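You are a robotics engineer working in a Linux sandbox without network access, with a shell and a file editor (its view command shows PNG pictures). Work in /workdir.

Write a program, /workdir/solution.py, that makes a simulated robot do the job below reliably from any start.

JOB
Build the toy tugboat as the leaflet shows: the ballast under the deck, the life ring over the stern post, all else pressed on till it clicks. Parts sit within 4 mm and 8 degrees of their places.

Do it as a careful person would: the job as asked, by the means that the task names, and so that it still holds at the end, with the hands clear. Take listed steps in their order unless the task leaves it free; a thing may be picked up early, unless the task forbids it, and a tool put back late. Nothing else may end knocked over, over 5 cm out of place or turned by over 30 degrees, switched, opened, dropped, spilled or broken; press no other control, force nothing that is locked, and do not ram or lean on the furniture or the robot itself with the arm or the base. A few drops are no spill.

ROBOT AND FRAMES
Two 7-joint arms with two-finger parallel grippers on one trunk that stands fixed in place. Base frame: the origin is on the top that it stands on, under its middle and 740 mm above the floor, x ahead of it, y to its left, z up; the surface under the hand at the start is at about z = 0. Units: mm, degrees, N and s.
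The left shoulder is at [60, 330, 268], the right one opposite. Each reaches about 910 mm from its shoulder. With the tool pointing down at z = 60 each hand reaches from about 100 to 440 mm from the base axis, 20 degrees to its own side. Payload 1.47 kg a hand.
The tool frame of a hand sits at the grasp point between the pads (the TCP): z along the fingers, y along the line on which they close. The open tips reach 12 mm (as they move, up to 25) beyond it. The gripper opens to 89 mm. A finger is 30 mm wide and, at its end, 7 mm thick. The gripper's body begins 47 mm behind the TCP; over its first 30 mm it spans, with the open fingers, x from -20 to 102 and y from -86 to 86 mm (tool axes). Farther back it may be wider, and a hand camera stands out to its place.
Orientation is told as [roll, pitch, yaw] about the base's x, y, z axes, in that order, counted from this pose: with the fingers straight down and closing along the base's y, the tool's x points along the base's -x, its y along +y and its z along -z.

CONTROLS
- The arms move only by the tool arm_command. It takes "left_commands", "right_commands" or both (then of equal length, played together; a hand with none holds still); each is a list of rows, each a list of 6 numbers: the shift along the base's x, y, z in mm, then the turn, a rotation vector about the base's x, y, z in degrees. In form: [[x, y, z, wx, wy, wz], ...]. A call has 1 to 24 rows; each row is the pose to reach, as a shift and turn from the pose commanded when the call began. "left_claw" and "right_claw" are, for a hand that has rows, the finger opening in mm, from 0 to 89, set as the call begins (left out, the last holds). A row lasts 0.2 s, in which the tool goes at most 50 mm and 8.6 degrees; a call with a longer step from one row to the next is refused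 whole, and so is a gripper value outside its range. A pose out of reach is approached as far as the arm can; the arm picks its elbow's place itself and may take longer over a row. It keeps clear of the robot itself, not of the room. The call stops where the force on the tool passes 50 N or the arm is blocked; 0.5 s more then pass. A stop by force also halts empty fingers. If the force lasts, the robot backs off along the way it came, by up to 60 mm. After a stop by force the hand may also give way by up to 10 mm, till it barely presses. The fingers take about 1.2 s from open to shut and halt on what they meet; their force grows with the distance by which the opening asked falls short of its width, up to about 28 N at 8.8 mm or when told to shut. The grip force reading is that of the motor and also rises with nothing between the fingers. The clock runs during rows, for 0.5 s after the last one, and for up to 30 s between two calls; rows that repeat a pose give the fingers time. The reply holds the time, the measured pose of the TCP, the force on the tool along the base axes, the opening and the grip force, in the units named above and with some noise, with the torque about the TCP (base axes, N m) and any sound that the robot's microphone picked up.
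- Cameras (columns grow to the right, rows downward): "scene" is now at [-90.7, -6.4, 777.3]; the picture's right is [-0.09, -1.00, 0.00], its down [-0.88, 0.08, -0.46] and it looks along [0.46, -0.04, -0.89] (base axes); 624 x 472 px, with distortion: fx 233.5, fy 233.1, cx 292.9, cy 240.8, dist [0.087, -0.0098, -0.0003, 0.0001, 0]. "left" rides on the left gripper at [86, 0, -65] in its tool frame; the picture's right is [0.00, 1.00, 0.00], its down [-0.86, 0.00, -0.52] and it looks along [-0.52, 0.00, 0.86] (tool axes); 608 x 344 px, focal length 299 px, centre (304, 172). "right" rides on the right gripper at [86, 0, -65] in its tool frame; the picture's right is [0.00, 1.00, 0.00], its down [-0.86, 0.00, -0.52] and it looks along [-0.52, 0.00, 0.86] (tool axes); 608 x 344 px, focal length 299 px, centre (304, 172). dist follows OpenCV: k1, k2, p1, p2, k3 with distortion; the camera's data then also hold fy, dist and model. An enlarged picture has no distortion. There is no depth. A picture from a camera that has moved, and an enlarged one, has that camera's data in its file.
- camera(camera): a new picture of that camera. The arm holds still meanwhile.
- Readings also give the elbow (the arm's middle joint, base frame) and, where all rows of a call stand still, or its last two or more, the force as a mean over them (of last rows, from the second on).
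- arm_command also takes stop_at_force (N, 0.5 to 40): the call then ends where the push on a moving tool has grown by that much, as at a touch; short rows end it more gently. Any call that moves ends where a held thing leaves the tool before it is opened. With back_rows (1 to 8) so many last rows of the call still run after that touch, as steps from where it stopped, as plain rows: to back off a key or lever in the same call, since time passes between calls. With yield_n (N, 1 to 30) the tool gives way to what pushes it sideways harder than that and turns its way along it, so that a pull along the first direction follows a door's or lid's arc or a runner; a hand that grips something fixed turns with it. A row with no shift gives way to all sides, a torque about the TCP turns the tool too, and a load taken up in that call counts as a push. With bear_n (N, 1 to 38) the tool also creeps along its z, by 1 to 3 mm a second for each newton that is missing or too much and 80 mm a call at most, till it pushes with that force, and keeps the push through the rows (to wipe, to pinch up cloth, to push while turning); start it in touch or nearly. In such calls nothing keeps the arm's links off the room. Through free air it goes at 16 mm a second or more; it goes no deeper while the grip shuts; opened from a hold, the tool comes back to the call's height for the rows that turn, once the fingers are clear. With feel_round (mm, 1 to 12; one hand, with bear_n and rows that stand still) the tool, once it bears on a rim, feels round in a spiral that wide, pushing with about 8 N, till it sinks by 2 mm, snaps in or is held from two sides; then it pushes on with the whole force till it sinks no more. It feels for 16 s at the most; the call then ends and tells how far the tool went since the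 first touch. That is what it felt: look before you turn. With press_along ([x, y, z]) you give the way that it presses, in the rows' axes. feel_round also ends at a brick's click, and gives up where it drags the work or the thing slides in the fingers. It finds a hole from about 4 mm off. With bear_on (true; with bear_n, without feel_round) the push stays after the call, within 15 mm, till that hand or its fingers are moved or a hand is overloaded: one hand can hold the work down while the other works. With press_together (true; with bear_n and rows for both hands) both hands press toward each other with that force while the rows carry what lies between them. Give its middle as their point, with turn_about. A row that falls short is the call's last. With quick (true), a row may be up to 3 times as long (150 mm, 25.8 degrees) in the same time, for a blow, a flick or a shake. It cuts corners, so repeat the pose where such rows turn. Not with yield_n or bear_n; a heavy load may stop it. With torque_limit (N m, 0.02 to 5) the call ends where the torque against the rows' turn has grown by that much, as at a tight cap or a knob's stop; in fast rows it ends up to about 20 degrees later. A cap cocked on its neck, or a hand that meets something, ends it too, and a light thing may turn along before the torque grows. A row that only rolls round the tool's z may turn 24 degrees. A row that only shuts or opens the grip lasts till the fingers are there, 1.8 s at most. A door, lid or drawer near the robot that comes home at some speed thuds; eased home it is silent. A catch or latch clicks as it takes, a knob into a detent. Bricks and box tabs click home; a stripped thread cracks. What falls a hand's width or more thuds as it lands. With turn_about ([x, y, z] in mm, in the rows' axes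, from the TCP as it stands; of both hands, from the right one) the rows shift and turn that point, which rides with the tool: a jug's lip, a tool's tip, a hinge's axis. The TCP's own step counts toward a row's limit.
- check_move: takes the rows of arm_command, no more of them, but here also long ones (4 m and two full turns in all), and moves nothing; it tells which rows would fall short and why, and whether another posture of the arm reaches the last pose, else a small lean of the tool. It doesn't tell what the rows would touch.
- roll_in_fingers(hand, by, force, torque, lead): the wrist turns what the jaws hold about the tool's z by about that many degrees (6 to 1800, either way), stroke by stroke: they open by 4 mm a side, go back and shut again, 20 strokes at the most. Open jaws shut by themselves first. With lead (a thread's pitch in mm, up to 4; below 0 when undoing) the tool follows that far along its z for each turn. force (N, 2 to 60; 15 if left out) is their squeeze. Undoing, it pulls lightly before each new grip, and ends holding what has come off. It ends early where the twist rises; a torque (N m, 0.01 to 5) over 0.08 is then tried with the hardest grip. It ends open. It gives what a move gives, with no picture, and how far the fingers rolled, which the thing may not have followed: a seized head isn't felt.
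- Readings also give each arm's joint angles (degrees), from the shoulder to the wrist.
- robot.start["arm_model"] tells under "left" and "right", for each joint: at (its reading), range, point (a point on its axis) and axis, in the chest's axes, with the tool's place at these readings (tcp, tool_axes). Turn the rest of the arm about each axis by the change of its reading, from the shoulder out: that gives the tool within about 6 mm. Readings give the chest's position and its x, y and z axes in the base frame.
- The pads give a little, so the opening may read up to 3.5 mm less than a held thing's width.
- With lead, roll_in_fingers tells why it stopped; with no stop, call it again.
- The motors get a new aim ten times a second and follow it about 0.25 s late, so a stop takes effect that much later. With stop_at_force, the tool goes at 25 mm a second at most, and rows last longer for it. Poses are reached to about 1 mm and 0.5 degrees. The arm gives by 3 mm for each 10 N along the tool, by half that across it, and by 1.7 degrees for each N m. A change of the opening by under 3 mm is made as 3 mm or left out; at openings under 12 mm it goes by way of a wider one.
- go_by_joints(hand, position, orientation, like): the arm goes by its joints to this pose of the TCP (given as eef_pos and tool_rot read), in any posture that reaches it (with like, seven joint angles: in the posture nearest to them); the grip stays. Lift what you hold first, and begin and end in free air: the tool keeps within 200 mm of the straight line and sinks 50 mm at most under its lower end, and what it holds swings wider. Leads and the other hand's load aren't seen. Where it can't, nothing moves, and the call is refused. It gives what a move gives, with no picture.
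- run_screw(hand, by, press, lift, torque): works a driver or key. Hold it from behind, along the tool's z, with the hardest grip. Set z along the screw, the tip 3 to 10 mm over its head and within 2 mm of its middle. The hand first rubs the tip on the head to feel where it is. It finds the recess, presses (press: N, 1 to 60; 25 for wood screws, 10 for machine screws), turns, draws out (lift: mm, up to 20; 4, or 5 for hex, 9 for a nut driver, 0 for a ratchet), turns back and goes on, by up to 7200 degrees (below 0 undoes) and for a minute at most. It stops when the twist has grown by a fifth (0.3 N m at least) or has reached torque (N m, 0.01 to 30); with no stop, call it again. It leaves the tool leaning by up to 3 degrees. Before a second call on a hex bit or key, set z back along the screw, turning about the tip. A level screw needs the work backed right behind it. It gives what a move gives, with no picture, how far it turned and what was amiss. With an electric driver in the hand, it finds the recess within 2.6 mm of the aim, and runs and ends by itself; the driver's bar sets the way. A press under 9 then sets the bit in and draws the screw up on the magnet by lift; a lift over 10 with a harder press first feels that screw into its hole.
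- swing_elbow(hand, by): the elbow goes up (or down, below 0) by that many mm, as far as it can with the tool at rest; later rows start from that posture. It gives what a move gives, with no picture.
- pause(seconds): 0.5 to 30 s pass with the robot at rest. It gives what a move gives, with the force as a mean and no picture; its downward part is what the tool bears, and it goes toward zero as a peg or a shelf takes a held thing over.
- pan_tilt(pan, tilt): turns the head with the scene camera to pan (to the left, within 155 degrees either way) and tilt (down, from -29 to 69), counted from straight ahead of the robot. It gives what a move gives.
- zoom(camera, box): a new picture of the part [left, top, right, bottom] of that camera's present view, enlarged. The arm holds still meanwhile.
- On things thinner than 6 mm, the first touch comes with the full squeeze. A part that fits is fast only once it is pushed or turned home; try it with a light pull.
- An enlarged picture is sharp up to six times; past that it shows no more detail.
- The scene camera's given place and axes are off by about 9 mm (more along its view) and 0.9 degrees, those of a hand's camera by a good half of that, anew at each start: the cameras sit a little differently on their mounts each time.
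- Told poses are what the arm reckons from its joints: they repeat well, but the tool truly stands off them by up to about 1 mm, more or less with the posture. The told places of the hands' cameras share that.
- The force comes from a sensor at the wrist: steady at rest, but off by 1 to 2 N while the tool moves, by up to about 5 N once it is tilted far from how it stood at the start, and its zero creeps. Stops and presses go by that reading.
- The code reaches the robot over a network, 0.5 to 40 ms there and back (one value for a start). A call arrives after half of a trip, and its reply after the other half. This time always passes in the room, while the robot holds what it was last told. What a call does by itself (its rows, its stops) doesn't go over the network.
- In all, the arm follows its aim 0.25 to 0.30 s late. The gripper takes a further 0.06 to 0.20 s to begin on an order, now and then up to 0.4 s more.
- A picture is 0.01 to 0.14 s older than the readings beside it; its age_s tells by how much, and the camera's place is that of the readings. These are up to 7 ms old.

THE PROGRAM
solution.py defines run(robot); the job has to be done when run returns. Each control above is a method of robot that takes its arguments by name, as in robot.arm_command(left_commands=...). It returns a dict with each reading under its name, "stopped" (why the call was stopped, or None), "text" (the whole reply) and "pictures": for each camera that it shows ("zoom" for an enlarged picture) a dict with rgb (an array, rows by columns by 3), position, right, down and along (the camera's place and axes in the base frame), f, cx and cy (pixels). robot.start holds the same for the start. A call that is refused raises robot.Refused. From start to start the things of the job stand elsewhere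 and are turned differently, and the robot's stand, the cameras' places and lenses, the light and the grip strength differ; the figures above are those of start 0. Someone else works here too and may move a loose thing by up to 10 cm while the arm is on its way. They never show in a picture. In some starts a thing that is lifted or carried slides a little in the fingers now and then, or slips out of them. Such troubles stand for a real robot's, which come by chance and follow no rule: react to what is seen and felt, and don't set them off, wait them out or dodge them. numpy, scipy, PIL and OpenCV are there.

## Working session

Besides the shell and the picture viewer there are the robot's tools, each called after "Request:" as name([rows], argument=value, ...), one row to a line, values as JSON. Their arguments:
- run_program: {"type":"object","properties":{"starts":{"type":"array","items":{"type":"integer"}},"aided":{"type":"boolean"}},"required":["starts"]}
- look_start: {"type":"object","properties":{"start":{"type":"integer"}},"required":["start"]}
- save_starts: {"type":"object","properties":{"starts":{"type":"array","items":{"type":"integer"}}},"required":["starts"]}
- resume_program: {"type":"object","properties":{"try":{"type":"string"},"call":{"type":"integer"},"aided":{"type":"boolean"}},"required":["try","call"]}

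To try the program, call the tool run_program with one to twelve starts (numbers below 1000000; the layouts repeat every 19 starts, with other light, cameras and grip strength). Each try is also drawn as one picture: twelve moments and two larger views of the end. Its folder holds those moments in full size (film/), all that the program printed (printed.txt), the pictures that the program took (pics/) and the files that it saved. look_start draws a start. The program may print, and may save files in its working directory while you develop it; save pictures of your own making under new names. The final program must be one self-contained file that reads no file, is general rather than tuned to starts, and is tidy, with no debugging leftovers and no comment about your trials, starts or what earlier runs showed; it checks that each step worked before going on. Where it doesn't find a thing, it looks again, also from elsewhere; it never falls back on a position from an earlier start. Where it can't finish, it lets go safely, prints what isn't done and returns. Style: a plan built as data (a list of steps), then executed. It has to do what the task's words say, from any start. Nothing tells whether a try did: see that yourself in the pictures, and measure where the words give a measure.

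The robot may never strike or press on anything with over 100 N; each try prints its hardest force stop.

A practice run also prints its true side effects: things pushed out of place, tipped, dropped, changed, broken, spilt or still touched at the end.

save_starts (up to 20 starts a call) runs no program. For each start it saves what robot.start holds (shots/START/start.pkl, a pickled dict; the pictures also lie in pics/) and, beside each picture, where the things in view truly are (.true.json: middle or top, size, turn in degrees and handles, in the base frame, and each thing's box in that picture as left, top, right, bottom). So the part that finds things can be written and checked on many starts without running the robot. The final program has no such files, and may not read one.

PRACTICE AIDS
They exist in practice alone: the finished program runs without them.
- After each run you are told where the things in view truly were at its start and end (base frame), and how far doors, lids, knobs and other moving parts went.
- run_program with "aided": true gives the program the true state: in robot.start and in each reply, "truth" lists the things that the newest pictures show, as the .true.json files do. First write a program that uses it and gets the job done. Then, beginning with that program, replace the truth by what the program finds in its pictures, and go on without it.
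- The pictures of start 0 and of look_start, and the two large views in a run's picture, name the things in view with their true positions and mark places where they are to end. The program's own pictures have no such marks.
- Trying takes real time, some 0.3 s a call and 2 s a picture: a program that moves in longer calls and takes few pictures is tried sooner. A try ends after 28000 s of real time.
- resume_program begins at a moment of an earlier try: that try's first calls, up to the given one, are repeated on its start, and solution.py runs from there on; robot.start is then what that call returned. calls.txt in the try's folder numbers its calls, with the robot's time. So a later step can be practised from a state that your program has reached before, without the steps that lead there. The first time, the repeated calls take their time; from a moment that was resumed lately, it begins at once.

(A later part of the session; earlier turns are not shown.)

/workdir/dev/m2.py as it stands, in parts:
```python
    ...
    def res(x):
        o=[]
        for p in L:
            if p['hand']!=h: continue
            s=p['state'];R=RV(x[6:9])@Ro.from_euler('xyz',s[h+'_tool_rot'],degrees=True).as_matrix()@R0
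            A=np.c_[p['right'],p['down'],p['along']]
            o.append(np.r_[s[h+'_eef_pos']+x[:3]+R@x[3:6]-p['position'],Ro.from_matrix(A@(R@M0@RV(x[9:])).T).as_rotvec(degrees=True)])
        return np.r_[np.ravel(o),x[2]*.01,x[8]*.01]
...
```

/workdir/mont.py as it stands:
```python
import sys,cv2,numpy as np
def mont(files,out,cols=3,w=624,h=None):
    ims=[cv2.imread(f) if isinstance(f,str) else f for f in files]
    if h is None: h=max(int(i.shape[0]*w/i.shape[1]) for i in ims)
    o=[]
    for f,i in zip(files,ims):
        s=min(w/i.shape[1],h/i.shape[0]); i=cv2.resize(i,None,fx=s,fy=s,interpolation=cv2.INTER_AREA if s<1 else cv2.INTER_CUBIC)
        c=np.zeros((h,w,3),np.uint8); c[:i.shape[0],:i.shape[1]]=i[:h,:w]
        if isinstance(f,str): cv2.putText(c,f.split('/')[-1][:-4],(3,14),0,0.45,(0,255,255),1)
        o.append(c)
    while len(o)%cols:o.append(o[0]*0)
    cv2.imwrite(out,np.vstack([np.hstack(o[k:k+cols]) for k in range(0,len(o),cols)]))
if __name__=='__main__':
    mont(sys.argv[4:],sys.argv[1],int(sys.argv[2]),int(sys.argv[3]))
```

```bash
mkdir -p /workdir/src; cd /workdir; cat > src/10_geometry.py <<'E'
"""Builds the toy tugboat as the leaflet shows. Units: mm, degrees, N."""
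from dataclasses import dataclass

import cv2
import numpy as np
from scipy.ndimage import gaussian_filter1d
from scipy.spatial.transform import Rotation


# ---------------------------------------------------------------- geometry

def frame(position=(0, 0, 0), turn=(0, 0, 0)):
    """A 4 x 4 pose from a position and a rotation vector."""
    pose = np.eye(4)
    pose[:3, :3] = Rotation.from_rotvec(np.array(turn, float), degrees=True).as_matrix()
    pose[:3, 3] = position
    return pose


def level(x, y, z, yaw=0.0):
    return frame((x, y, z), (0, 0, yaw))


def inverse(pose):
    return np.linalg.inv(pose)


def carry(pose, points):
    return np.asarray(points, float) @ pose[:3, :3].T + pose[:3, 3]


def shifted(pose, shift):
    return frame(shift) @ pose


def raised(pose, height):
    return shifted(pose, (0, 0, height))


def turn_of(pose):
    return Rotation.from_matrix(pose[:3, :3]).as_rotvec(degrees=True)


def yaw_of(pose):
    return np.degrees(np.arctan2(pose[1, 0], pose[0, 0]))


def lean_of(pose):
    return np.degrees(np.arccos(np.clip(pose[2, 2], -1, 1)))


def distance(a, b):
    return np.linalg.norm(a[:3, 3] - b[:3, 3])


def unit(vectors):
    return vectors / np.maximum(np.linalg.norm(vectors, axis=-1, keepdims=True), 1e-9)


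def circle(radius, x=0.0, corners=24):
    angles = np.arange(corners) * 2 * np.pi / corners
    return np.c_[x + radius * np.cos(angles), radius * np.sin(angles)]


def oblong(length, width, radius, x=0.0, y=0.0):
    arcs = []
    for k, (sx, sy) in enumerate([(1, 1), (-1, 1), (-1, -1), (1, -1)]):
        angles = np.radians(90 * k + np.linspace(0, 90, 4))
        arcs.append(np.c_[x + sx * (length / 2 - radius) + radius * np.cos(angles),
                          y + sy * (width / 2 - radius) + radius * np.sin(angles)])
    return np.vstack(arcs)


def boat_line(stern, bow, width, shoulder):
    """The plan of hull and deck: a round stern and an elliptic bow."""
    fore, aft = np.radians(np.linspace(-90, 90, 15)), np.radians(np.linspace(90, 270, 11))
    half = width / 2
    return np.vstack([np.c_[shoulder + (bow - shoulder) * np.cos(fore), half * np.sin(fore)],
                      np.c_[stern + half + half * np.cos(aft), half * np.sin(aft)]])


class Solid:
    """A convex body through rings at rising heights. Its outline and its creases show in pictures."""

    def __init__(self, rings, creases=(), outlined=True):
        count, n = len(rings), len(rings[0][0])
        self.points = np.vstack([np.c_[ring, np.full(n, z)] for ring, z in rings])
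        grid = self.points.reshape(count, n, 3)
        ahead = np.roll(grid, -1, 1)
        sides = unit(np.cross(ahead[:-1] - grid[1:], ahead[1:] - grid[:-1]).reshape(-1, 3))
        self.normals = np.vstack([sides, [[0, 0, -1], [0, 0, 1]]])
        self.offsets = np.r_[(sides * grid[:-1].reshape(-1, 3)).sum(1), -rings[0][1], rings[-1][1]]
        edges, foot = [], (count - 1) * n
        for j in range(count):
            for i in range(n):
                k = j * n + i
                edges.append((k, j * n + (i + 1) % n, k - n if j else foot,
                              k if j < count - 1 else foot + 1, j in creases))
                if j < count - 1:
                    edges.append((k, k + n, j * n + (i - 1) % n, k, False))
        self.edges = np.array(edges, int)
        self.outlined = outlined

    def lines(self, eye):
        front = self.normals @ eye > self.offsets
        a, b = front[self.edges[:, 2]], front[self.edges[:, 3]]
        return self.points[self.edges[((a != b) & self.outlined) | ((a | b) & (self.edges[:, 4] > 0)), :2]]

    def hides(self, eye, points, margin):
        room = self.offsets + margin - self.normals @ eye
        rate = (points - eye) @ self.normals.T
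        reach = room / np.where(np.abs(rate) < 1e-9, 1e-9, rate)
        return np.where(rate < 0, reach, 0).max(1) < np.minimum(np.where(rate >= 0, reach, 1).min(1), 1)

    def clearance(self, points):
        return (points @ self.normals.T - self.offsets).max(-1)


class Rim:
    """The edge of a hole in a face that looks up (side 1) or down (side -1)."""

    def __init__(self, ring, z, side=1):
        self.points, self.side = np.c_[ring, np.full(len(ring), z)], side

    def lines(self, eye):
        lines = np.stack([self.points, np.roll(self.points, -1, 0)], 1)
        return lines if (eye[2] - self.points[0, 2]) * self.side > 0 else lines[:0]


def solids(shape):
    return [body for body in shape if isinstance(body, Solid)]


def prism(ring, low, high, **options):
    return Solid([(ring, low), (ring, high)], **options)


def turned(profile, x=0.0, **options):
    return Solid([(circle(radius, x), z) for radius, z in profile], **options)


def peg(radius, low, high, x=0.0):
    return turned([(radius, low), (radius, high - 1.1), (radius - 1.1, high)], x)


def stud(length, width, low, high, x=0.0):
    return prism(oblong(length, width, 1, x), low, high, creases=(1,))

E
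cat > src/20_toy.py <<'E'

# ---------------------------------------------------------------- the toy
# A part's frame lies in the middle of its foot, x toward the bow. The hull's lies under its well.

SHAPES = {
    "hull": [prism(boat_line(-96, 100, 84, 11), 33, 35.7, creases=(1,), outlined=False),
             prism(boat_line(-94, 98, 82, 11), 0, 33, outlined=False),
             Rim(oblong(60, 40, 0.05), 35.7), peg(6, 35.7, 66, -64), peg(3.9, 35.7, 58, 58)],
    "ballast": [Solid([(oblong(56, 36, 0.5), 0), (oblong(58, 38, 1.5), 1), (oblong(58, 38, 1.5), 7.5),
                       (oblong(56, 36, 0.5), 8.5)]), peg(7, 8.5, 18.5)],
    "deck": [prism(boat_line(-82, 80, 54, 9), 0, 8.3, creases=(1,)), Rim(circle(6.6, -64), 8.3),
             Rim(circle(4.5, 58), 8.3), peg(5.9, 8.3, 20, -32), stud(29.6, 21.6, 8.3, 14, 12)],
    "funnel": [turned([(12, 0), (12, 42.2)]), peg(8, 42.2, 49)],
    "cabin": [prism(oblong(48, 42, 4.6), 0, 26, creases=(1,)), stud(23.8, 15.7, 26, 32)],
    "sailor": [turned([(9, 0), (9, 16.8), (5, 22)]), turned([(5, 22), (7, 26), (7, 31)], outlined=False),
               turned([(7.4, 31), (8.3, 33.3), (7.3, 36)], creases=(2,))],
    "ring": [turned([(13.8, 0), (16, 2.2), (16, 7.4), (13.8, 9.6)])],
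    "funnel top": [turned([(13, 0), (13, 14)], creases=(1,)), Rim(circle(8.4), 14)],
    "wheelhouse": [prism(oblong(36, 34, 3.8), 0, 24, creases=(1,)), stud(24, 15.9, 24, 30)],
    "roof": [prism(oblong(44, 40, 6), 0, 9.5, creases=(1,)), peg(3.9, 9.5, 18)],
    "lamp": [turned([(8, 0), (8, 15.5), (6.6, 20)], creases=(2,))],
}

E
cat > src/30_vision.py <<'E'

# ---------------------------------------------------------------- measuring in pictures

DOWN = np.diag([-1.0, 1.0, -1.0, 1.0])
CAMERA_MOUNT = np.array([[0, -0.856, -0.517, 86.2], [1, 0, 0, 0], [0, -0.517, 0.856, -64.0], [0, 0, 0, 1]])
FINGER_WIDTH = 30.0


def finger_reach(gap):
    """How far the finger tips reach beyond the TCP; the fingers swing on links of 55 mm."""
    return np.sqrt(55.0 ** 2 - (gap / 2 - 9.0) ** 2) - 30.0


def finger_shapes(gap):
    """Both fingers in the tool's frame, a little larger than they are but for their pads."""
    tip = finger_reach(gap)
    return [Solid([(oblong(FINGER_WIDTH + 3, thick, 0.3, 0, side * (gap / 2 + 0.8 + thick / 2)), tip - back)
                   for thick, back in ((42, 75), (9, -1.5))]) for side in (-1, 1)]


class View:
    """A hand camera's picture. The hand's `mount` corrects the place that the robot tells."""

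    def __init__(self, picture, hand):
        self.hand, self.gap = hand, hand.gap
        self.rgb = picture["rgb"]
        self.lab = cv2.cvtColor(self.rgb.astype(np.float32) / 255, cv2.COLOR_RGB2Lab)
        self.f, self.centre = picture["f"], np.array([picture["cx"], picture["cy"]]) - 0.5
        self.told = np.eye(4)
        self.told[:3, :3] = Rotation.from_matrix(
            np.c_[picture["right"], picture["down"], picture["along"]]).as_matrix()
        self.told[:3, 3] = picture["position"]
        self.tool = self.told @ inverse(CAMERA_MOUNT)

    @property
    def pose(self):
        return self.told @ self.hand.mount

    @property
    def fingers(self):
        return finger_shapes(self.gap), self.tool

    def project(self, points):
        local = carry(inverse(self.pose), points)
        return local[..., :2] / np.maximum(local[..., 2:], 1.0) * self.f + self.centre

    def rays(self, pixels):
        flat = (np.asarray(pixels, float) - self.centre) / self.f
        return np.concatenate([flat, np.ones_like(flat[..., :1])], -1)

    def inside(self, pixels, border=0):
        return ((pixels >= border) & (pixels <= np.array(self.rgb.shape[1::-1]) - 1 - border)).all(-1)

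    def scale(self, pose):
        """Pixels to the millimetre at a thing."""
        return self.f / max(carry(inverse(self.pose), pose[:3, 3])[2], 60.0)

    def hidden(self, points, things, margin=0.3):
        hidden = np.zeros(len(points), bool)
        for shape, pose in things:
            back = inverse(pose)
            eye, local = carry(back, self.pose[:3, 3]), carry(back, points)
            for body in solids(shape):
                hidden |= body.hides(eye, local, margin)
        return hidden

    def outline(self, shape, pose, others=(), step=1.5):
        """Points on a thing's visible edges, in its own frame, with their pixels and the edges' normals."""
        eye = carry(inverse(pose), self.pose[:3, 3])
        lines = np.vstack([body.lines(eye) for body in shape])
        ends = np.cumsum(np.linalg.norm(lines[:, 1] - lines[:, 0], axis=1))
        marks = np.arange(step / 2, ends[-1], step)
        index = np.searchsorted(ends, marks)
        along = unit(lines[index, 1] - lines[index, 0])
        points = lines[index, 1] - along * (ends[index] - marks)[:, None]
        placed = carry(pose, points)
        pixels = self.project(placed)
        normals = unit(self.project(carry(pose, points + 0.1 * along)) - pixels)[:, ::-1] * [1, -1]
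        keep = (self.inside(pixels, 4) & ~self.hidden(placed, [(shape, pose)], -0.25)
                & ~self.hidden(placed, [self.fingers, *others]))
        return points[keep], pixels[keep], normals[keep]

    def edges(self, pixels, normals, reach):
        """How far along each normal the likeliest edge lies, and how clear it is (0: none)."""
        steps = np.arange(-reach - 4, reach + 4.01, 0.5)
        profile = 0
        for side in (-1.5, 0, 1.5):
            grid = (pixels + side * normals[:, ::-1] * [1, -1])[:, None] + steps[:, None] * normals[:, None]
            profile = profile + cv2.remap(self.lab, grid.astype(np.float32), None, cv2.INTER_CUBIC,
                                          borderMode=cv2.BORDER_REPLICATE) / 3
        slope = 2 * np.linalg.norm(gaussian_filter1d(profile, 1.8, axis=1, order=1), axis=2)
        peaks = ((slope >= np.roll(slope, 1, 1)) & (slope > np.roll(slope, -1, 1))
                 & (np.abs(steps) <= reach) & (slope > 0.9))
        merit = peaks * np.sqrt(slope) * np.exp(-0.5 * (steps / (0.6 * reach)) ** 2)
        rows, best = np.arange(len(pixels)), np.clip(merit.argmax(1), 1, len(steps) - 2)
        before, at, after = (slope[rows, best + k] for k in (-1, 0, 1))
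        offsets = steps[best] + 0.25 * (before - after) / np.minimum(before - 2 * at + after, -1e-6)
        clear = (merit.max(1) > 0) * np.minimum(at / 5, 1)
        return np.where(clear > 0, offsets, 0), clear

    def match(self, shape, pose, others, reach):
        """Model points with the planes of sight (camera axes) in which the picture shows their edges."""
        points, pixels, normals = self.outline(shape, pose, others)
        if not len(points):
            return points, points, np.zeros(0)
        offsets, weights = self.edges(pixels, normals, max(1.5, reach * self.scale(pose)))
        found = pixels + offsets[:, None] * normals
        return points, unit(np.cross(self.rays(found), self.rays(found + normals[:, ::-1] * [1, -1]))), weights

    def align(self, shape, pose, others, reach):
        """The shift of up to `reach` mm, in pixels, that lays the most of an outline on edges, and its score."""
        _, pixels, normals = self.outline(shape, pose, others, step=2.0)
        if len(pixels) < 10:
            return np.zeros(2), 0.0
        shrink = min(1.0, 1.4 / self.scale(pose))
        small = cv2.GaussianBlur(cv2.resize(self.lab, None, fx=shrink, fy=shrink, interpolation=cv2.INTER_AREA),
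                                 (0, 0), 0.8) * np.float32([0.6, 1, 1])
        span = int(reach * self.scale(pose) * shrink) + 1
        slopes = [np.pad(np.gradient(small, axis=axis), ((span, span + 1), (span, span + 1), (0, 0)))
                  for axis in (1, 0)]
        score = np.zeros((2 * span + 1, 2 * span + 1))
        for (u, v), (nu, nv) in zip(np.round((pixels + 0.5) * shrink - 0.5).astype(int), normals):
            gu, gv = (slope[v:v + 2 * span + 1, u:u + 2 * span + 1] for slope in slopes)
            across = np.linalg.norm(gu * nu + gv * nv, axis=2) - np.linalg.norm(gu * nv - gv * nu, axis=2)
            score += np.tanh(across / 3)
        v, u = np.unravel_index(score.argmax(), score.shape)
        return (np.array([u, v]) - span) / shrink, score.max() / len(pixels)

    def slide(self, pose, shift, normal=(0, 0, 1)):
        """The pose moved within a plane so that it shifts by so many pixels."""
        eye = self.pose[:3, 3]
        ray = self.pose[:3, :3] @ self.rays(self.project(pose[:3, 3]) + shift)
        return shifted(pose, eye + ray * ((pose[:3, 3] - eye) @ normal) / (ray @ normal) - pose[:3, 3])


def motion_rows(planes, points, basis):
    """How the distances of points from planes grow as the points shift and turn in a basis."""
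    axes = basis[:3, :3]
    return np.c_[planes @ axes, np.cross(points - basis[:3, 3], planes) @ axes * np.pi / 180]


def fit(views, shape, pose, spread, others=(), basis=None, prior=None, reaches=(2.5, 1.5, 1.0, 0.6), mount=None):
    """Fits a thing's edges to pictures. Gives its pose and the share of its outline that lies on edges.

    `spread` tells how far it may be off `prior` along and about the axes of `basis`; with `mount`, the
    same for the camera on its hand, which is then corrected as well."""
    prior = pose if prior is None else prior
    basis = prior if basis is None else basis
    hand = views[0].hand
    stiffness = 1 / np.r_[spread, mount if mount is not None else np.full(6, 1e-4)] ** 2
    share = 0.0
    for reach in reaches:
        matches = [view.match(shape, pose, others, reach) for view in views]
        if sum(len(points) for points, _, _ in matches) < 12:
            return pose, 0.0
        for _ in range(4):
            moved = pose @ inverse(prior) @ basis
            rows, errors = [], []
            for view, (points, planes, _) in zip(views, matches):
                camera, placed = view.pose, carry(pose, points)
                planes = planes @ camera[:3, :3].T
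                rows.append(np.c_[motion_rows(planes, placed, moved), -motion_rows(planes, placed, camera)])
                errors.append(((placed - camera[:3, 3]) * planes).sum(1))
            rows, errors = np.vstack(rows), np.concatenate(errors)
            clear = np.concatenate([weights for _, _, weights in matches])
            weights = clear / (1 + (3 * errors / reach) ** 2) / 0.3 ** 2
            off = inverse(basis) @ moved
            strain = np.r_[off[:3, 3], turn_of(off), np.zeros(6)]
            if mount is not None:
                strain[6:] = np.r_[hand.mount[:3, 3], turn_of(hand.mount)]
            step = -np.linalg.solve(rows.T * weights @ rows + np.diag(stiffness),
                                    rows.T * weights @ errors + stiffness * strain)
            pose = moved @ frame(step[:3], step[3:6]) @ inverse(moved) @ pose
            if mount is not None:
                hand.mount = hand.mount @ frame(step[6:9], step[9:])
        share = np.mean((clear > 0) & (np.abs(errors) < 0.6 * reach))
    return pose, share

E
cat > src/40_hand.py <<'E'

# ---------------------------------------------------------------- moving a hand

class Hand:
    """One arm with its gripper and camera."""

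    def __init__(self, robot, readings, side):
        self.robot, self.readings, self.side = robot, readings, side
        self.mount = np.eye(4)
        self.bias_shift, self.bias_turn = np.zeros(3), np.eye(3)
        self.learn_bias(View(robot.start["pictures"][side], self), 1.0)

    def reading(self, name):
        return np.array(self.readings[f"{self.side}_{name}"], float)

    @property
    def gap(self):
        return float(self.reading("finger_gap"))

    @property
    def joints(self):
        return self.reading("joint angles")

    @property
    def force(self):
        return self.reading("force")

    @property
    def pose(self):
        """The TCP, reckoned as the camera's place is."""
        pose = np.eye(4)
        turn = Rotation.from_euler("xyz", self.reading("tool_rot"), degrees=True).as_matrix()
        pose[:3, :3] = self.bias_turn @ turn @ DOWN[:3, :3]
        pose[:3, 3] = self.reading("eef_pos") + self.bias_shift
        return pose

    def learn_bias(self, view, weight):
        off = view.tool @ inverse(self.pose)
        self.bias_shift = self.bias_shift + weight * (view.tool - self.pose)[:3, 3]
        self.bias_turn = frame(turn=weight * turn_of(off))[:3, :3] @ self.bias_turn

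    def call(self, control, **arguments):
        reply = getattr(self.robot, control)(**arguments)
        self.readings.update({key: value for key, value in reply.items() if key != "pictures"})
        return reply

    def command(self, rows, claw=None, **options):
        options[f"{self.side}_commands"] = np.round(rows, 3).tolist()
        if claw is not None:
            options[f"{self.side}_claw"] = float(claw)
        return self.call("arm_command", **options)

    def row_to(self, goal):
        here = self.pose
        return np.r_[goal[:3, 3] - here[:3, 3], turn_of(goal @ inverse(here))]

    def move(self, goal, pace=40.0, claw=None, **options):
        """Goes straight to a pose at `pace` mm a row. Gives the reply."""
        while True:
            row = self.row_to(goal)
            count = int(max(np.linalg.norm(row[:3]) / pace, np.linalg.norm(row[3:]) / 8.0)) + 1
            reply = self.command([row * (k + 1) / count for k in range(min(count, 24))], claw, **options)
            if count <= 24 or reply["stopped"] or np.linalg.norm(self.row_to(goal)) > np.linalg.norm(row) - 1:
                return reply

    def grip(self, opening):
        return self.command([np.zeros(6)], opening)

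    def look(self, at=None, size=None):
        """A picture; with points `at`, enlarged so that they and `size` mm around them fill it."""
        if at is None:
            view = View(self.call("camera", camera=self.side)["pictures"][self.side], self)
        else:
            lens = self.robot.start["pictures"][self.side]
            whole = np.array(lens["rgb"].shape[1::-1], float)
            local = carry(inverse(self.pose @ CAMERA_MOUNT @ self.mount), np.atleast_2d(at))
            depth = np.maximum(local[:, 2:], 40.0)
            pixels, rim = local[:, :2] / depth * lens["f"] + [lens["cx"], lens["cy"]], size / depth * lens["f"]
            low, high = np.clip((pixels - rim).min(0), 0, whole), np.clip((pixels + rim).max(0), 0, whole)
            extent = whole * np.clip(((high - low) / whole).max(), 0.2, 0.98)
            corner = np.clip((low + high - extent) / 2, 0, whole - extent)
            reply = self.call("zoom", camera=self.side, box=np.r_[corner, corner + extent].round(2).tolist())
            view = View(reply["pictures"]["zoom"], self)
        self.learn_bias(view, 0.3)
        return view

E
cat > dev/dbg.py <<'E'

import pickle as _pk
np.set_printoptions(precision=2,suppress=True,linewidth=200)
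LOG=[]
def show(T): return np.r_[T[:3,3],yaw_of(T),lean_of(T)].round(2)
def show6(T): return np.r_[T[:3,3],turn_of(T)].round(2)
def overlay(view,things,name,others=()):
    im=np.ascontiguousarray(view.rgb[:,:,::-1])
    for k,(shape,pose) in enumerate(things):
        try: _,px,_=view.outline(shape,pose,[t for j,t in enumerate(things) if j!=k]+list(others),2.)
        except Exception: continue
        for u in px: cv2.circle(im,tuple(np.round(u*16).astype(int).tolist()),10,[(255,255,0),(255,0,255),(0,255,0)][k%3],-1,cv2.LINE_AA,4)
    if name: cv2.imwrite(name+'.jpg',im)
    return im
def keep(view,tag,**kw):
    LOG.append(dict(tag=tag,side=view.hand.side,gap=view.gap,rgb=view.rgb,f=view.f,centre=view.centre,told=view.told,mount=view.hand.mount.copy(),**kw))
def dump(): _pk.dump(LOG,open('log.pkl','wb'))
E
cat > dev/e3.py <<'E'
NAMES={'hull':'tugboat hull','ballast':'ballast block','deck':'tugboat deck','funnel':'tugboat funnel','cabin':'tugboat cabin','sailor':'toy sailor','ring':'life ring','funnel top':'funnel top','wheelhouse':'wheelhouse','roof':'wheelhouse roof','lamp':'roof lamp'}
# name, hand, seat x, seat z, entry height, width, tip height, pick yaw offset, place flip
STEPS=[('ballast','left',0,16,20,14,10,0),('deck','left',0,36,30,54,2,0),('funnel','right',-32,44,12,24,26,0),('cabin','right',12,44,6,42,8,0),('sailor','left',58,44,14,18,4,0),('ring','left',-64,44,22,32,1.8,0),
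 ('funnel top','right',-32,86,7,26,2.5,0),('wheelhouse','right',12,70,6,34,6,0),('roof','right',12,94,6,40,2,0),('lamp','right',12,103.5,9,16,4,0)]
REST=[5,5,1,.15,.15,3]
def run(robot):
    try: run2(robot)
    finally: dump()
def run2(robot):
    rd=dict(robot.start); H={s:Hand(robot,rd,s) for s in('left','right')}
    T={t['name']:t for t in robot.start['truth']}
    P={n:level(*T[m]['centre'][:2],T[m]['foot_top_z'][0]+(.3 if n!='hull' else 0),T[m]['yaw']) for n,m in NAMES.items()}
    P['hull']=P['hull']@frame((-2,0,0))
    park={'left':level(420,520,260,-90)@DOWN,'right':level(350,-200,260,-137)@DOWN}
    H['right'].move(level(350,-200,330,0)@DOWN); H['right'].move(park['right'])
    def calib(h,yaws):
        V=[];hp=P['hull']
        for y,z,b in yaws:
            h.move(level(*hp[:2,3],z,y)@frame((-b,0,0))@DOWN); V.append(h.look(carry(hp,[[100,0,36],[-96,0,50],[0,42,36],[0,-42,36]]),15)); keep(V[-1],'calib',pose=hp)
        v=V[0]; s,sc=v.align(SHAPES['hull'],hp,(),15); print('align',s,sc)
        hp2,q=fit(V,SHAPES['hull'],hp,[5,5,.5,.1,.1,3],reaches=(10,7,5,3,2,1.2,.8,.6),mount=[4,4,4,.6,.6,.6])
        print('calib',h.side,show6(h.mount),show(hp2),q); P['hull']=hp2
        for v in V:
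            p,q=fit([v],SHAPES['hull'],hp2,[5,5,3,1,1,3]); print('   ',show6(inverse(hp2)@p),q)
    H['left'].move(level(400,300,300,-60)@DOWN)
    calib(H['left'],[(-60,150,25),(-150,190,50),(-240,150,25)]); H['left'].move(level(400,400,260,-150)@DOWN); H['left'].move(park['left'])
    calib(H['right'],[(-137,190,50),(-200,150,25),(-120,170,30),(-30,150,25)]); H['right'].move(level(350,0,230,-90)@DOWN); H['right'].move(park['right'])
    built=[]; last=None
    for name,side,sx,sz,entry,w,tip,dy in STEPS:
        print('=====',name,rd['clock']); h=H[side]; shape=SHAPES[name]
        if last and last is not h: last.move(park[last.side])
        last=h
        top=max(b.points[:,2].max() for b in shape)
        grasp=frame((0,0,tip+finger_reach(w)))@DOWN
        hov=raised(P[name]@grasp,60)
        h.move(shifted(hov,(0,0,max(0,170-hov[2,3]))),claw=w+16); h.move(hov)
        corners=np.vstack([b.points for b in shape])
        v=h.look(carry(P[name],corners),10)
        s,sc=v.align(shape,P[name],(),8); p0=v.slide(P[name],s)
        p,q=fit([v],shape,p0,[5,5,1,.15,.15,3 if name in('ballast','deck','cabin','wheelhouse','roof') else .01]); print('pick',show(P[name]),show(p0),sc,show(p),q); keep(v,'hover',name=name,pose=p)
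        overlay(v,[(shape,p)],name+'_1'); P[name]=p
        h.move(raised(p@grasp,8),pace=25); r=h.move(p@grasp,stop_at_force=5); print('down',r['stopped'],h.row_to(p@grasp),h.force)
        t=rd['clock'];r=h.grip(0); print('gap',h.gap,h.reading('grasp_force'),h.force,rd['clock']-t,h.row_to(p@grasp))
        v=h.look(carry(p,corners),6); p2,q=fit([v],shape,p,[2,2,.5,.3,.3,2 if name in('ballast','deck','cabin','wheelhouse','roof') else .01]); held=inverse(v.tool)@p2; print('held',show6(grasp@held),q); keep(v,'held',name=name,pose=p2)
        overlay(v,[(shape,p2)],name+'_2')
        h.move(shifted(h.pose,(0,0,170-h.pose[2,3])),pace=25)
        seat=lambda:P['hull']@frame((sx,0,sz))
        goal=raised(seat()@inverse(held),entry+25)
        h.move(shifted(goal,(0,0,max(0,170-goal[2,3])))); h.move(goal,pace=25)
        for k,up in enumerate((3,2.5)):
            v=h.look(np.vstack([carry(h.pose@held,corners),carry(P['hull'],[[-96,0,36],[0,42,36],[0,-42,36],[60,0,36]])]),5)
            p2,q=fit([v],shape,v.tool@held,[2,.5,2,.5,2,1 if name in('ballast','deck','cabin','wheelhouse','roof') else .01]); print('in hand',show6(grasp@inverse(v.tool)@p2),q,h.gap)
            oth=[(shape,p2)]+[(SHAPES[n],P['hull']@r_) for n,r_ in built]
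            hp,q=fit([v],SHAPES['hull'],P['hull'],[5,5,2,.15,.15,2],oth); print('hull',show(hp),q); P['hull']=hp; keep(v,'aim',name=name,pose=p2,hull=hp)
            overlay(v,[(SHAPES['hull'],hp)]+oth,f'{name}_3{k}')
            goal=raised(seat()@inverse(held),entry+up); h.move(goal,pace=12); print(' err',h.row_to(goal))
        for k in range(2):
            h.move(goal); print(' err',h.row_to(goal))
        goal=seat()@inverse(held); z=lambda:round(h.pose[2,3]-goal[2,3],2)
        r=h.move(raised(goal,-3),stop_at_force=4); print('touch',r['stopped'],z(),h.force,h.row_to(goal),rd['clock']); 
        if name in('ballast','deck'): print(r['text'])
        if name not in('ballast','ring'):
          for k in range(14):
            r=h.command([[0,0,-1.5,0,0,0]]); ex=[l for l in r['text'].split('\n') if not l.startswith(('left_','right_','chest','clock'))]
            print('  step',z(),h.force,h.reading('torque'),h.gap,r['stopped'],ex)
            if 'click' in r['text'] or h.force[2]>40 or r['stopped']: break
          h.command([[0,0,h.force[2]*.25,0,0,0]]); print('  eased',z(),h.force)
        r=h.grip(w+5 if name=='ballast' else w+12); h.move(raised(h.pose,60),pace=20)
        v=h.look(carry(P['hull'],[[-96,0,36],[0,42,36],[0,-42,36],[100,0,36],[sx,0,sz+top]]),5)
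        oth=[(SHAPES[n],P['hull']@r_) for n,r_ in built]
        hp,q=fit([v],SHAPES['hull'],P['hull'],[5,5,2,.15,.15,2],oth+[(shape,seat())]); print('hull',show(hp),q); P['hull']=hp
        p,q=fit([v],shape,seat(),[.5,.5,4,.5,.5,1],[] if name=='ballast' else oth); print('seated',show6(inverse(seat())@p),q); keep(v,'seated',name=name,pose=p,hull=hp)
        overlay(v,[(shape,p)]+([] if name=='ballast' else [(SHAPES['hull'],hp)]+oth),name+'_4')
        print([t for t in rd['truth'] if t['name']==NAMES[name]])
        built.append((name,frame((sx,0,sz))))
        h.move(shifted(h.pose,(0,0,max(0,200-h.pose[2,3]))))
E
cat src/[1-4]*.py dev/dbg.py dev/e3.py > solution.py; python3 -c "import solution"
```

```text
(no output)
```

Request:
run_program(starts=[1], aided=true)

```text
start 1: the program ran to its end; ended at 355 s after 350 calls; force stops 3, the hardest at 58 N; side effects: none; picture: runs/007_start1/film.png
truly, at the start (base frame, mm): tugboat hull middle [384.0, 196.0, 33.0], turned -94.0 degrees; ballast block middle [626.0, 474.0, 13.0], turned -135.0 degrees; life ring middle [572.0, 420.0, 9.0], turned -135.0 degrees; tugboat deck middle [637.0, 372.0, 15.0], turned -135.0 degrees; tugboat cabin middle [283.0, 4.0, 20.0], turned -137.0 degrees; wheelhouse middle [229.0, -46.0, 19.0], turned -137.0 degrees; wheelhouse roof middle [176.0, -95.0, 13.0], turned -137.0 degrees; roof lamp middle [121.0, -34.0, 15.0], turned -137.0 degrees; tugboat funnel middle [227.0, 64.0, 29.0], turned -137.0 degrees; funnel top middle [174.0, 15.0, 11.0], turned -137.0 degrees; toy sailor middle [529.0, 377.0, 22.0], turned -135.0 degrees; tugboat leaflet middle [593.0, 62.0, 133.0], turned -134.0 degrees; deck tray middle [610.0, 398.0, 6.0], turned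 -135.0 degrees; cabin tray middle [203.0, -16.0, 6.0], turned -137.0 degrees
truly, at the end (base frame, mm): tugboat hull middle [380.0, 218.0, 33.0], turned -89.0 degrees; ballast block middle [381.0, 219.0, 25.0], turned -89.0 degrees; life ring middle [395.0, 268.0, 50.0], turned -96.0 degrees; tugboat deck middle [413.0, 236.0, 47.0], turned -98.0 degrees; tugboat cabin middle [358.0, 202.0, 57.0], turned -85.0 degrees; wheelhouse middle [398.0, 191.0, 62.0], turned -102.0 degrees; wheelhouse roof middle [383.0, 194.0, 88.0], turned -106.0 degrees; roof lamp middle [364.0, 155.0, 44.0], turned 155.0 degrees; tugboat funnel middle [231.0, 233.0, 12.0], turned -69.0 degrees; funnel top middle [390.0, 237.0, 52.0], turned -98.0 degrees; toy sailor middle [392.0, 151.0, 54.0], turned -97.0 degrees; tugboat leaflet middle [593.0, 62.0, 133.0], turned -134.0 degrees; cabin tray middle [203.0, -16.0, 6.0], turned -137.0 degrees; deck tray middle [610.0, 398.0, 6.0], turned -135.0 degrees
58 N']
  step -0.41 [-0.2 -1.   5.6] [-0.08  0.03 -0.01] 15.9 None ["right joints allow a turn about the tool's z of: [230.0, -150.0]", 'stops so far: 3, the hardest at 58 N']
  step -0.41 [-0.8 -2.   7.3] [-0.04  0.   -0.01] 15.9 None ["right joints allow a turn about the tool's z of: [230.0, -150.0]", 'stops so far: 3, the hardest at 58 N']
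  step -0.51 [-0.7 -1.6 10.1] [-0.01  0.    0.  ] 15.9 None ["right joints allow a turn about the tool's z of: [230.0, -150.0]", 'stops so far: 3, the hardest at 58 N']
  step -0.51 [-1.2 -2.4 11.1] [-0.04  0.02  0.  ] 15.9 None ["right joints allow a turn about the tool's z of: [230.0, -150.0]", 'stops so far: 3, the hardest at 58 N']
  step -0.51 [-2.1 -3.3 14.3] [-0.1   0.03  0.  ] 15.9 None ["right joints allow a turn about the tool's z of: [230.0, -150.0]", 'stops so far: 3, the hardest at 58 N']
  step -0.51 [-2.3 -2.6 15.9] [-0.05  0.    0.  ] 15.9 None ["right joints allow a turn about the tool's z of: [230.0, -150.0]", 'stops so far: 3, the hardest at 58 N']
  step -0.71 [-3.2 -3.8 18.5] [-0.08  0.01  0.  ] 15.9 None ["right joints allow a turn about the tool's z of: [230.0, -150.0]", 'stops so far: 3, the hardest at 58 N']
  step -0.81 [-3.4 -4.3 20.2] [-0.09  0.06 -0.01] 15.9 None ["right joints allow a turn about the tool's z of: [230.0, -150.0]", 'stops so far: 3, the hardest at 58 N']
  step -1.11 [-3.2 -5.3 22.1] [-0.1   0.03 -0.01] 15.9 None ["right joints allow a turn about the tool's z of: [230.0, -150.0]", 'stops so far: 3, the hardest at 58 N']
  step -2.01 [-3.2 -4.7 23. ] [-0.07  0.01  0.  ] 15.9 None ["right joints allow a turn about the tool's z of: [230.0, -150.0]", 'stops so far: 3, the hardest at 58 N']
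  step -3.91 [-3.5 -5.7 22.4] [-0.1  -0.03  0.  ] 15.5 None ["right joints allow a turn about the tool's z of: [230.0, -150.0]", 'stops so far: 3, the hardest at 58 N']
  step -4.01 [-3.6 -5.1 24.3] [-0.03 -0.03  0.  ] 15.5 None ["right joints allow a turn about the tool's z of: [230.0, -150.0]", 'stops so far: 3, the hardest at 58 N']
  step -4.31 [-3.9 -5.2 25.4] [-0.05 -0.03  0.  ] 15.5 None ["right joints allow a turn about the tool's z of: [230.0, -150.0]", 'stops so far: 3, the hardest at 58 N']
  eased -4.31 [-1.2 -1.6 16.5]
hull [381.86 197.72  -7.46 -99.52   0.51] 0.22134387351778656
seated [-0.1   0.6  -0.87 -0.15 -0.05  0.03] 0.17857142857142858
[{'name': 'roof lamp', 'centre': [364.0, 155.0, 44.0], 'size': [16.0, 16.0, 22.0], 'yaw': 155.0, 'tilt': 90, 'foot_top_z': [33.0, 55.0]}]
```

```bash
cd /workdir; sed -e 's/\["[a-z]* joints allow[^"]*",\?/[/' -e "s/'stops so far[^']*'//" runs/007_start1/printed.txt | cut -c1-200 | head -120 | grep -v -E "^(right_|chest|left_j|left_elb|left_tool)"
```

```text
align [-1.25 -5.  ] 0.5956929982384982
calib left [ 1.27  3.45  5.54 -0.11 -0.56 -0.08] [383.89 197.69   0.05 -93.64   0.06] 0.9220212102308172
    [-0.08 -0.13  0.2  -0.12  0.05  0.04] 0.988909426987061
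    [ 0.06 -0.16 -0.24 -0.07  0.08 -0.11] 0.8607843137254902
    [ 0.01 -0.05  0.03 -0.11 -0.01  0.04] 0.9163636363636364
align [-1.47  1.47] 0.8143705773863777
calib right [ 1.98 -2.71 -4.92 -0.08 -0.12  0.55] [385.68 198.08   0.02 -94.24   0.02] 0.8490566037735849
    [-0.27  0.26  0.46 -0.01  0.18 -0.22] 0.8868940754039497
    [ 0.01 -0.51 -0.32 -1.06 -0.15  0.12] 0.8276481149012568
    [-0.25  0.2   0.1   0.32  0.08 -0.07] 0.8922800718132855
    [ 0.01  0.27 -0.07  1.14  0.33  0.43] 0.8653500897666068
===== ballast 39.4
pick [ 626.   474.     4.3 -135.     0. ] [ 625.49  474.5     4.3  -135.      0.  ] 0.782953638527484 [ 624.73  473.34    2.66 -135.09    0.1 ] 0.9715909090909091
down None [ 0.16 -0.84 -0.47  0.43 -0.16  0.23] [ 0.1 -0.1  0.4]
gap 14.1 28.2 [0.  0.2 0.1] 1.3000000000000043 [ 0.16 -0.84 -0.47  0.43 -0.16  0.23]
held [ 0.02  0.37 -0.06 -0.19  0.46  0.41] 0.897196261682243
in hand [-0.08  0.45  0.09 -0.22  0.47  0.46] 0.8411214953271028 14.1
hull [383.96 197.51  -0.11 -93.71   0.05] 1.0
 err [ 0.01 -0.64 -0.14  0.2   0.21 -0.4 ]
in hand [-0.18  0.36  0.14 -0.19  0.5   0.3 ] 0.8317757009345794 14.1
hull [384.15 197.63  -0.08 -93.73   0.06] 1.0
 err [-0.07 -0.34 -0.63 -0.34 -0.15  0.1 ]
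 err [-0.17  0.56 -0.33  0.15 -0.19  0.1 ]
 err [-0.27 -0.34 -0.13  0.19  0.31  0.09]
touch stopped in row 1 (left hand): the force on the tool changed by as much as was asked; the commanded pose now lies on the row's line, as far along as the tool got 1.93 [-0.3 -0.6  0.8] [ 0.33  0.6
clock: 56.9
left_eef_pos: [384.2, 197.2, 53.3]
left_force: [-0.3, -0.6, 0.8]
left_torque: [0.02, 0.01, -0.01]
left_finger_gap: 14.1
left_grasp_force: 27.9
left joints allow a turn about the tool's z of: [280.0, -70.0]
stopped in row 1 (left hand): the force on the tool changed by as much as was asked; the commanded pose now lies on the row's line, as far along as the tool got
hull [383.46 196.82  -0.64 -94.5    0.09] 0.2828282828282828
seated [-2.76 -0.64  2.16  0.27  0.54  0.25] 0.5511363636363636
[{'name': 'ballast block', 'centre': [382.0, 198.0, 25.0], 'size': [58.0, 38.0, 18.0], 'yaw': -94.0, 'tilt': 0, 'foot_top_z': [16.0, 35.0]}]
===== deck 60.5
pick [ 637.   372.     4.3 -135.     0. ] [ 636.43  371.42    4.3  -135.      0.  ] 0.8458704630391893 [ 635.84  371.15    3.86 -135.1     0.15] 0.9675810473815462
down None [ 0.68 -0.11 -0.02 -0.17 -0.14  0.14] [ 0.5 -0.6  0.4]
gap 54.0 27.3 [ 0.1 -0.2  0.2] 1.8999999999999915 [ 0.68 -0.81  0.38  0.19 -0.21  0.14]
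held [-0.08  0.36  0.66  0.04  0.29 -0.11] 0.9401197604790419
in hand [ 0.38  0.23 -0.9   0.3  -1.48 -0.6 ] 0.3238095238095238 52.9
hull [383.46 196.82  -0.64 -94.5    0.09] 0.0
 err [-2.86  0.93 -5.61 -0.02  0.76  0.15]
in hand [ 0.82  0.25 -0.25  0.1  -0.51 -0.79] 0.10582010582010581 10.4
hull [383.18 196.85  -0.62 -94.9    0.09] 0.05952380952380952
 err [-3.34  0.91 -6.06 -0.04  0.36 -0.24]
 err [-3.34  0.91 -6.06 -0.04  0.46 -0.14]
 err [-3.14  0.91 -6.06 -0.01  0.76  0.06]
touch stopped in row 1 (left hand): the force on the tool passed its limit at 57 N (the readings are from after the stop); the commanded pose is now the measured one 38.66 [0.1 0.5 1.5] [ -3.34   0.91
clock: 78.8
left_eef_pos: [387.0, 195.7, 97.7]
left_force: [0.1, 0.5, 1.5]
left_torque: [0.0, 0.04, -0.01]
left_finger_gap: 10.0
left_grasp_force: 27.8
left joints allow a turn about the tool's z of: [280.0, -110.0]
stops so far: 1, the hardest at 57 N
stopped in row 1 (left hand): the force on the tool passed its limit at 57 N (the readings are from after the stop); the commanded pose is now the measured one
  step 38.66 [-1.4  0.8  5.9] [0.   0.07 0.  ] 10.0 None [ ]
  step 38.86 [-2.   1.   8.1] [0.03 0.09 0.  ] 10.0 None [ ]
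  step 38.86 [-3.2  1.5 12.8] [0.06 0.17 0.  ] 10.0 None [ ]
  step 38.86 [-3.2  1.7 15.2] [0.05 0.26 0.  ] 10.0 None [ ]
  step 38.76 [-4.4  2.4 19.8] [0.06 0.31 0.  ] 10.0 None [ ]
  step 38.46 [-5.4  2.5 22. ] [0.08 0.33 0.  ] 10.4 None [ ]
  step 38.46 [-6.   3.  26.5] [0.1  0.39 0.  ] 10.4 None [ ]
  step 38.46 [-7.   3.5 29. ] [0.1  0.41 0.01] 10.4 None [ ]
  step 38.66 [-9.1  2.1 33.7] [0.12 0.58 0.03] 10.4 None [ ]
  step 38.66 [-8.7  2.2 35.7] [0.15 0.61 0.04] 10.4 None [ ]
  step 38.76 [-10.5   3.1  40.3] [0.16 0.67 0.03] 10.4 None [ ]
  eased 38.66 [-1.  -0.5 15.1]
hull [382.45 197.95   0.96 -95.76   0.06] 0.07975460122699386
seated [-1.45  0.12  4.11 -0.25  1.27 -0.36] 0.22193877551020408
[{'name': 'tugboat deck', 'centre': [394.0, 196.0, 62.0], 'size': [162.0, 54.0, 21.0], 'yaw': -95.0, 'tilt': 90, 'foot_top_z': [34.0, 91.0]}]
===== funnel 92.7
pick [ 227.    64.     4.3 -137.     0. ] [ 228.18   65.07    4.3  -137.      0.  ] 0.8681118655488711 [ 228.21   64.75    3.34 -137.      0.17] 0.9931972789115646
down None [-0.53 -0.18  0.65  0.07 -0.05 -0.16] [ 0.2 -0.1 -0.1]
gap 24.1 28.1 [-0.1  0.1 -0.1] 1.2999999999999972 [-0.53 -0.18  0.55  0.07 -0.05 -0.16]
held [ 0.87  0.07  0.45  0.04  0.02 -0.19] 0.9411764705882353
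in hand [ 0.89  0.11  0.65  0.25 -0.18 -0.19] 0.875 24.1
hull [381.3  197.43   0.05 -95.95   0.06] 0.1650943396226415
 err [ -4.29  -3.32 -16.18  -0.93   0.91   0.06]
in hand [ 1.12  0.12 -0.29  0.31  1.98 -0.18] 0.5 24.1
hull [380.86 197.45  -2.09 -95.62   0.1 ] 0.20689655172413793
 err [-1.06 -2.98 -3.06 -0.14  0.48 -0.22]
 err [-0.76 -2.78 -2.96 -0.23  0.59 -0.12]
 err [-0.76 -1.18 -2.46 -0.57  0.12 -0.02]
touch stopped in row 1 (right hand): the force on the tool changed by as much as was asked; the commanded pose now lies on the row's line, as far along as the tool got 8.66 [ 0.3 -0.1 -0.1] [-0.66  1.
  step 6.56 [ 0.1  0.1 -0.3] [-0.01  0.02 -0.01] 23.3 None [ ]
  step 5.16 [ 0.2  0.2 -0.2] [-0.02  0.03 -0.01] 23.3 None [ ]
  step 3.66 [ 0.  -0.1 -0.2] [ 0.01  0.   -0.01] 23.3 None [ ]
  step 2.36 [0.2 0.1 0.6] [-0.01  0.02 -0.01] 23.3 None [ ]
  step 2.16 [ 0.4 -0.2  2.7] [-0.02 -0.07 -0.01] 23.3 None [ ]
  step 2.16 [-0.1  0.   4.2] [-0.02 -0.02 -0.01] 23.3 None [ ]
```

```bash
cd /workdir; python3 mont.py pics/a.png 3 608 runs/007_start1/{ballast,deck}_{1,2,30,31,4}.jpg runs/007_start1/funnel_{2,31}.jpg
```

```text
(no output)
```

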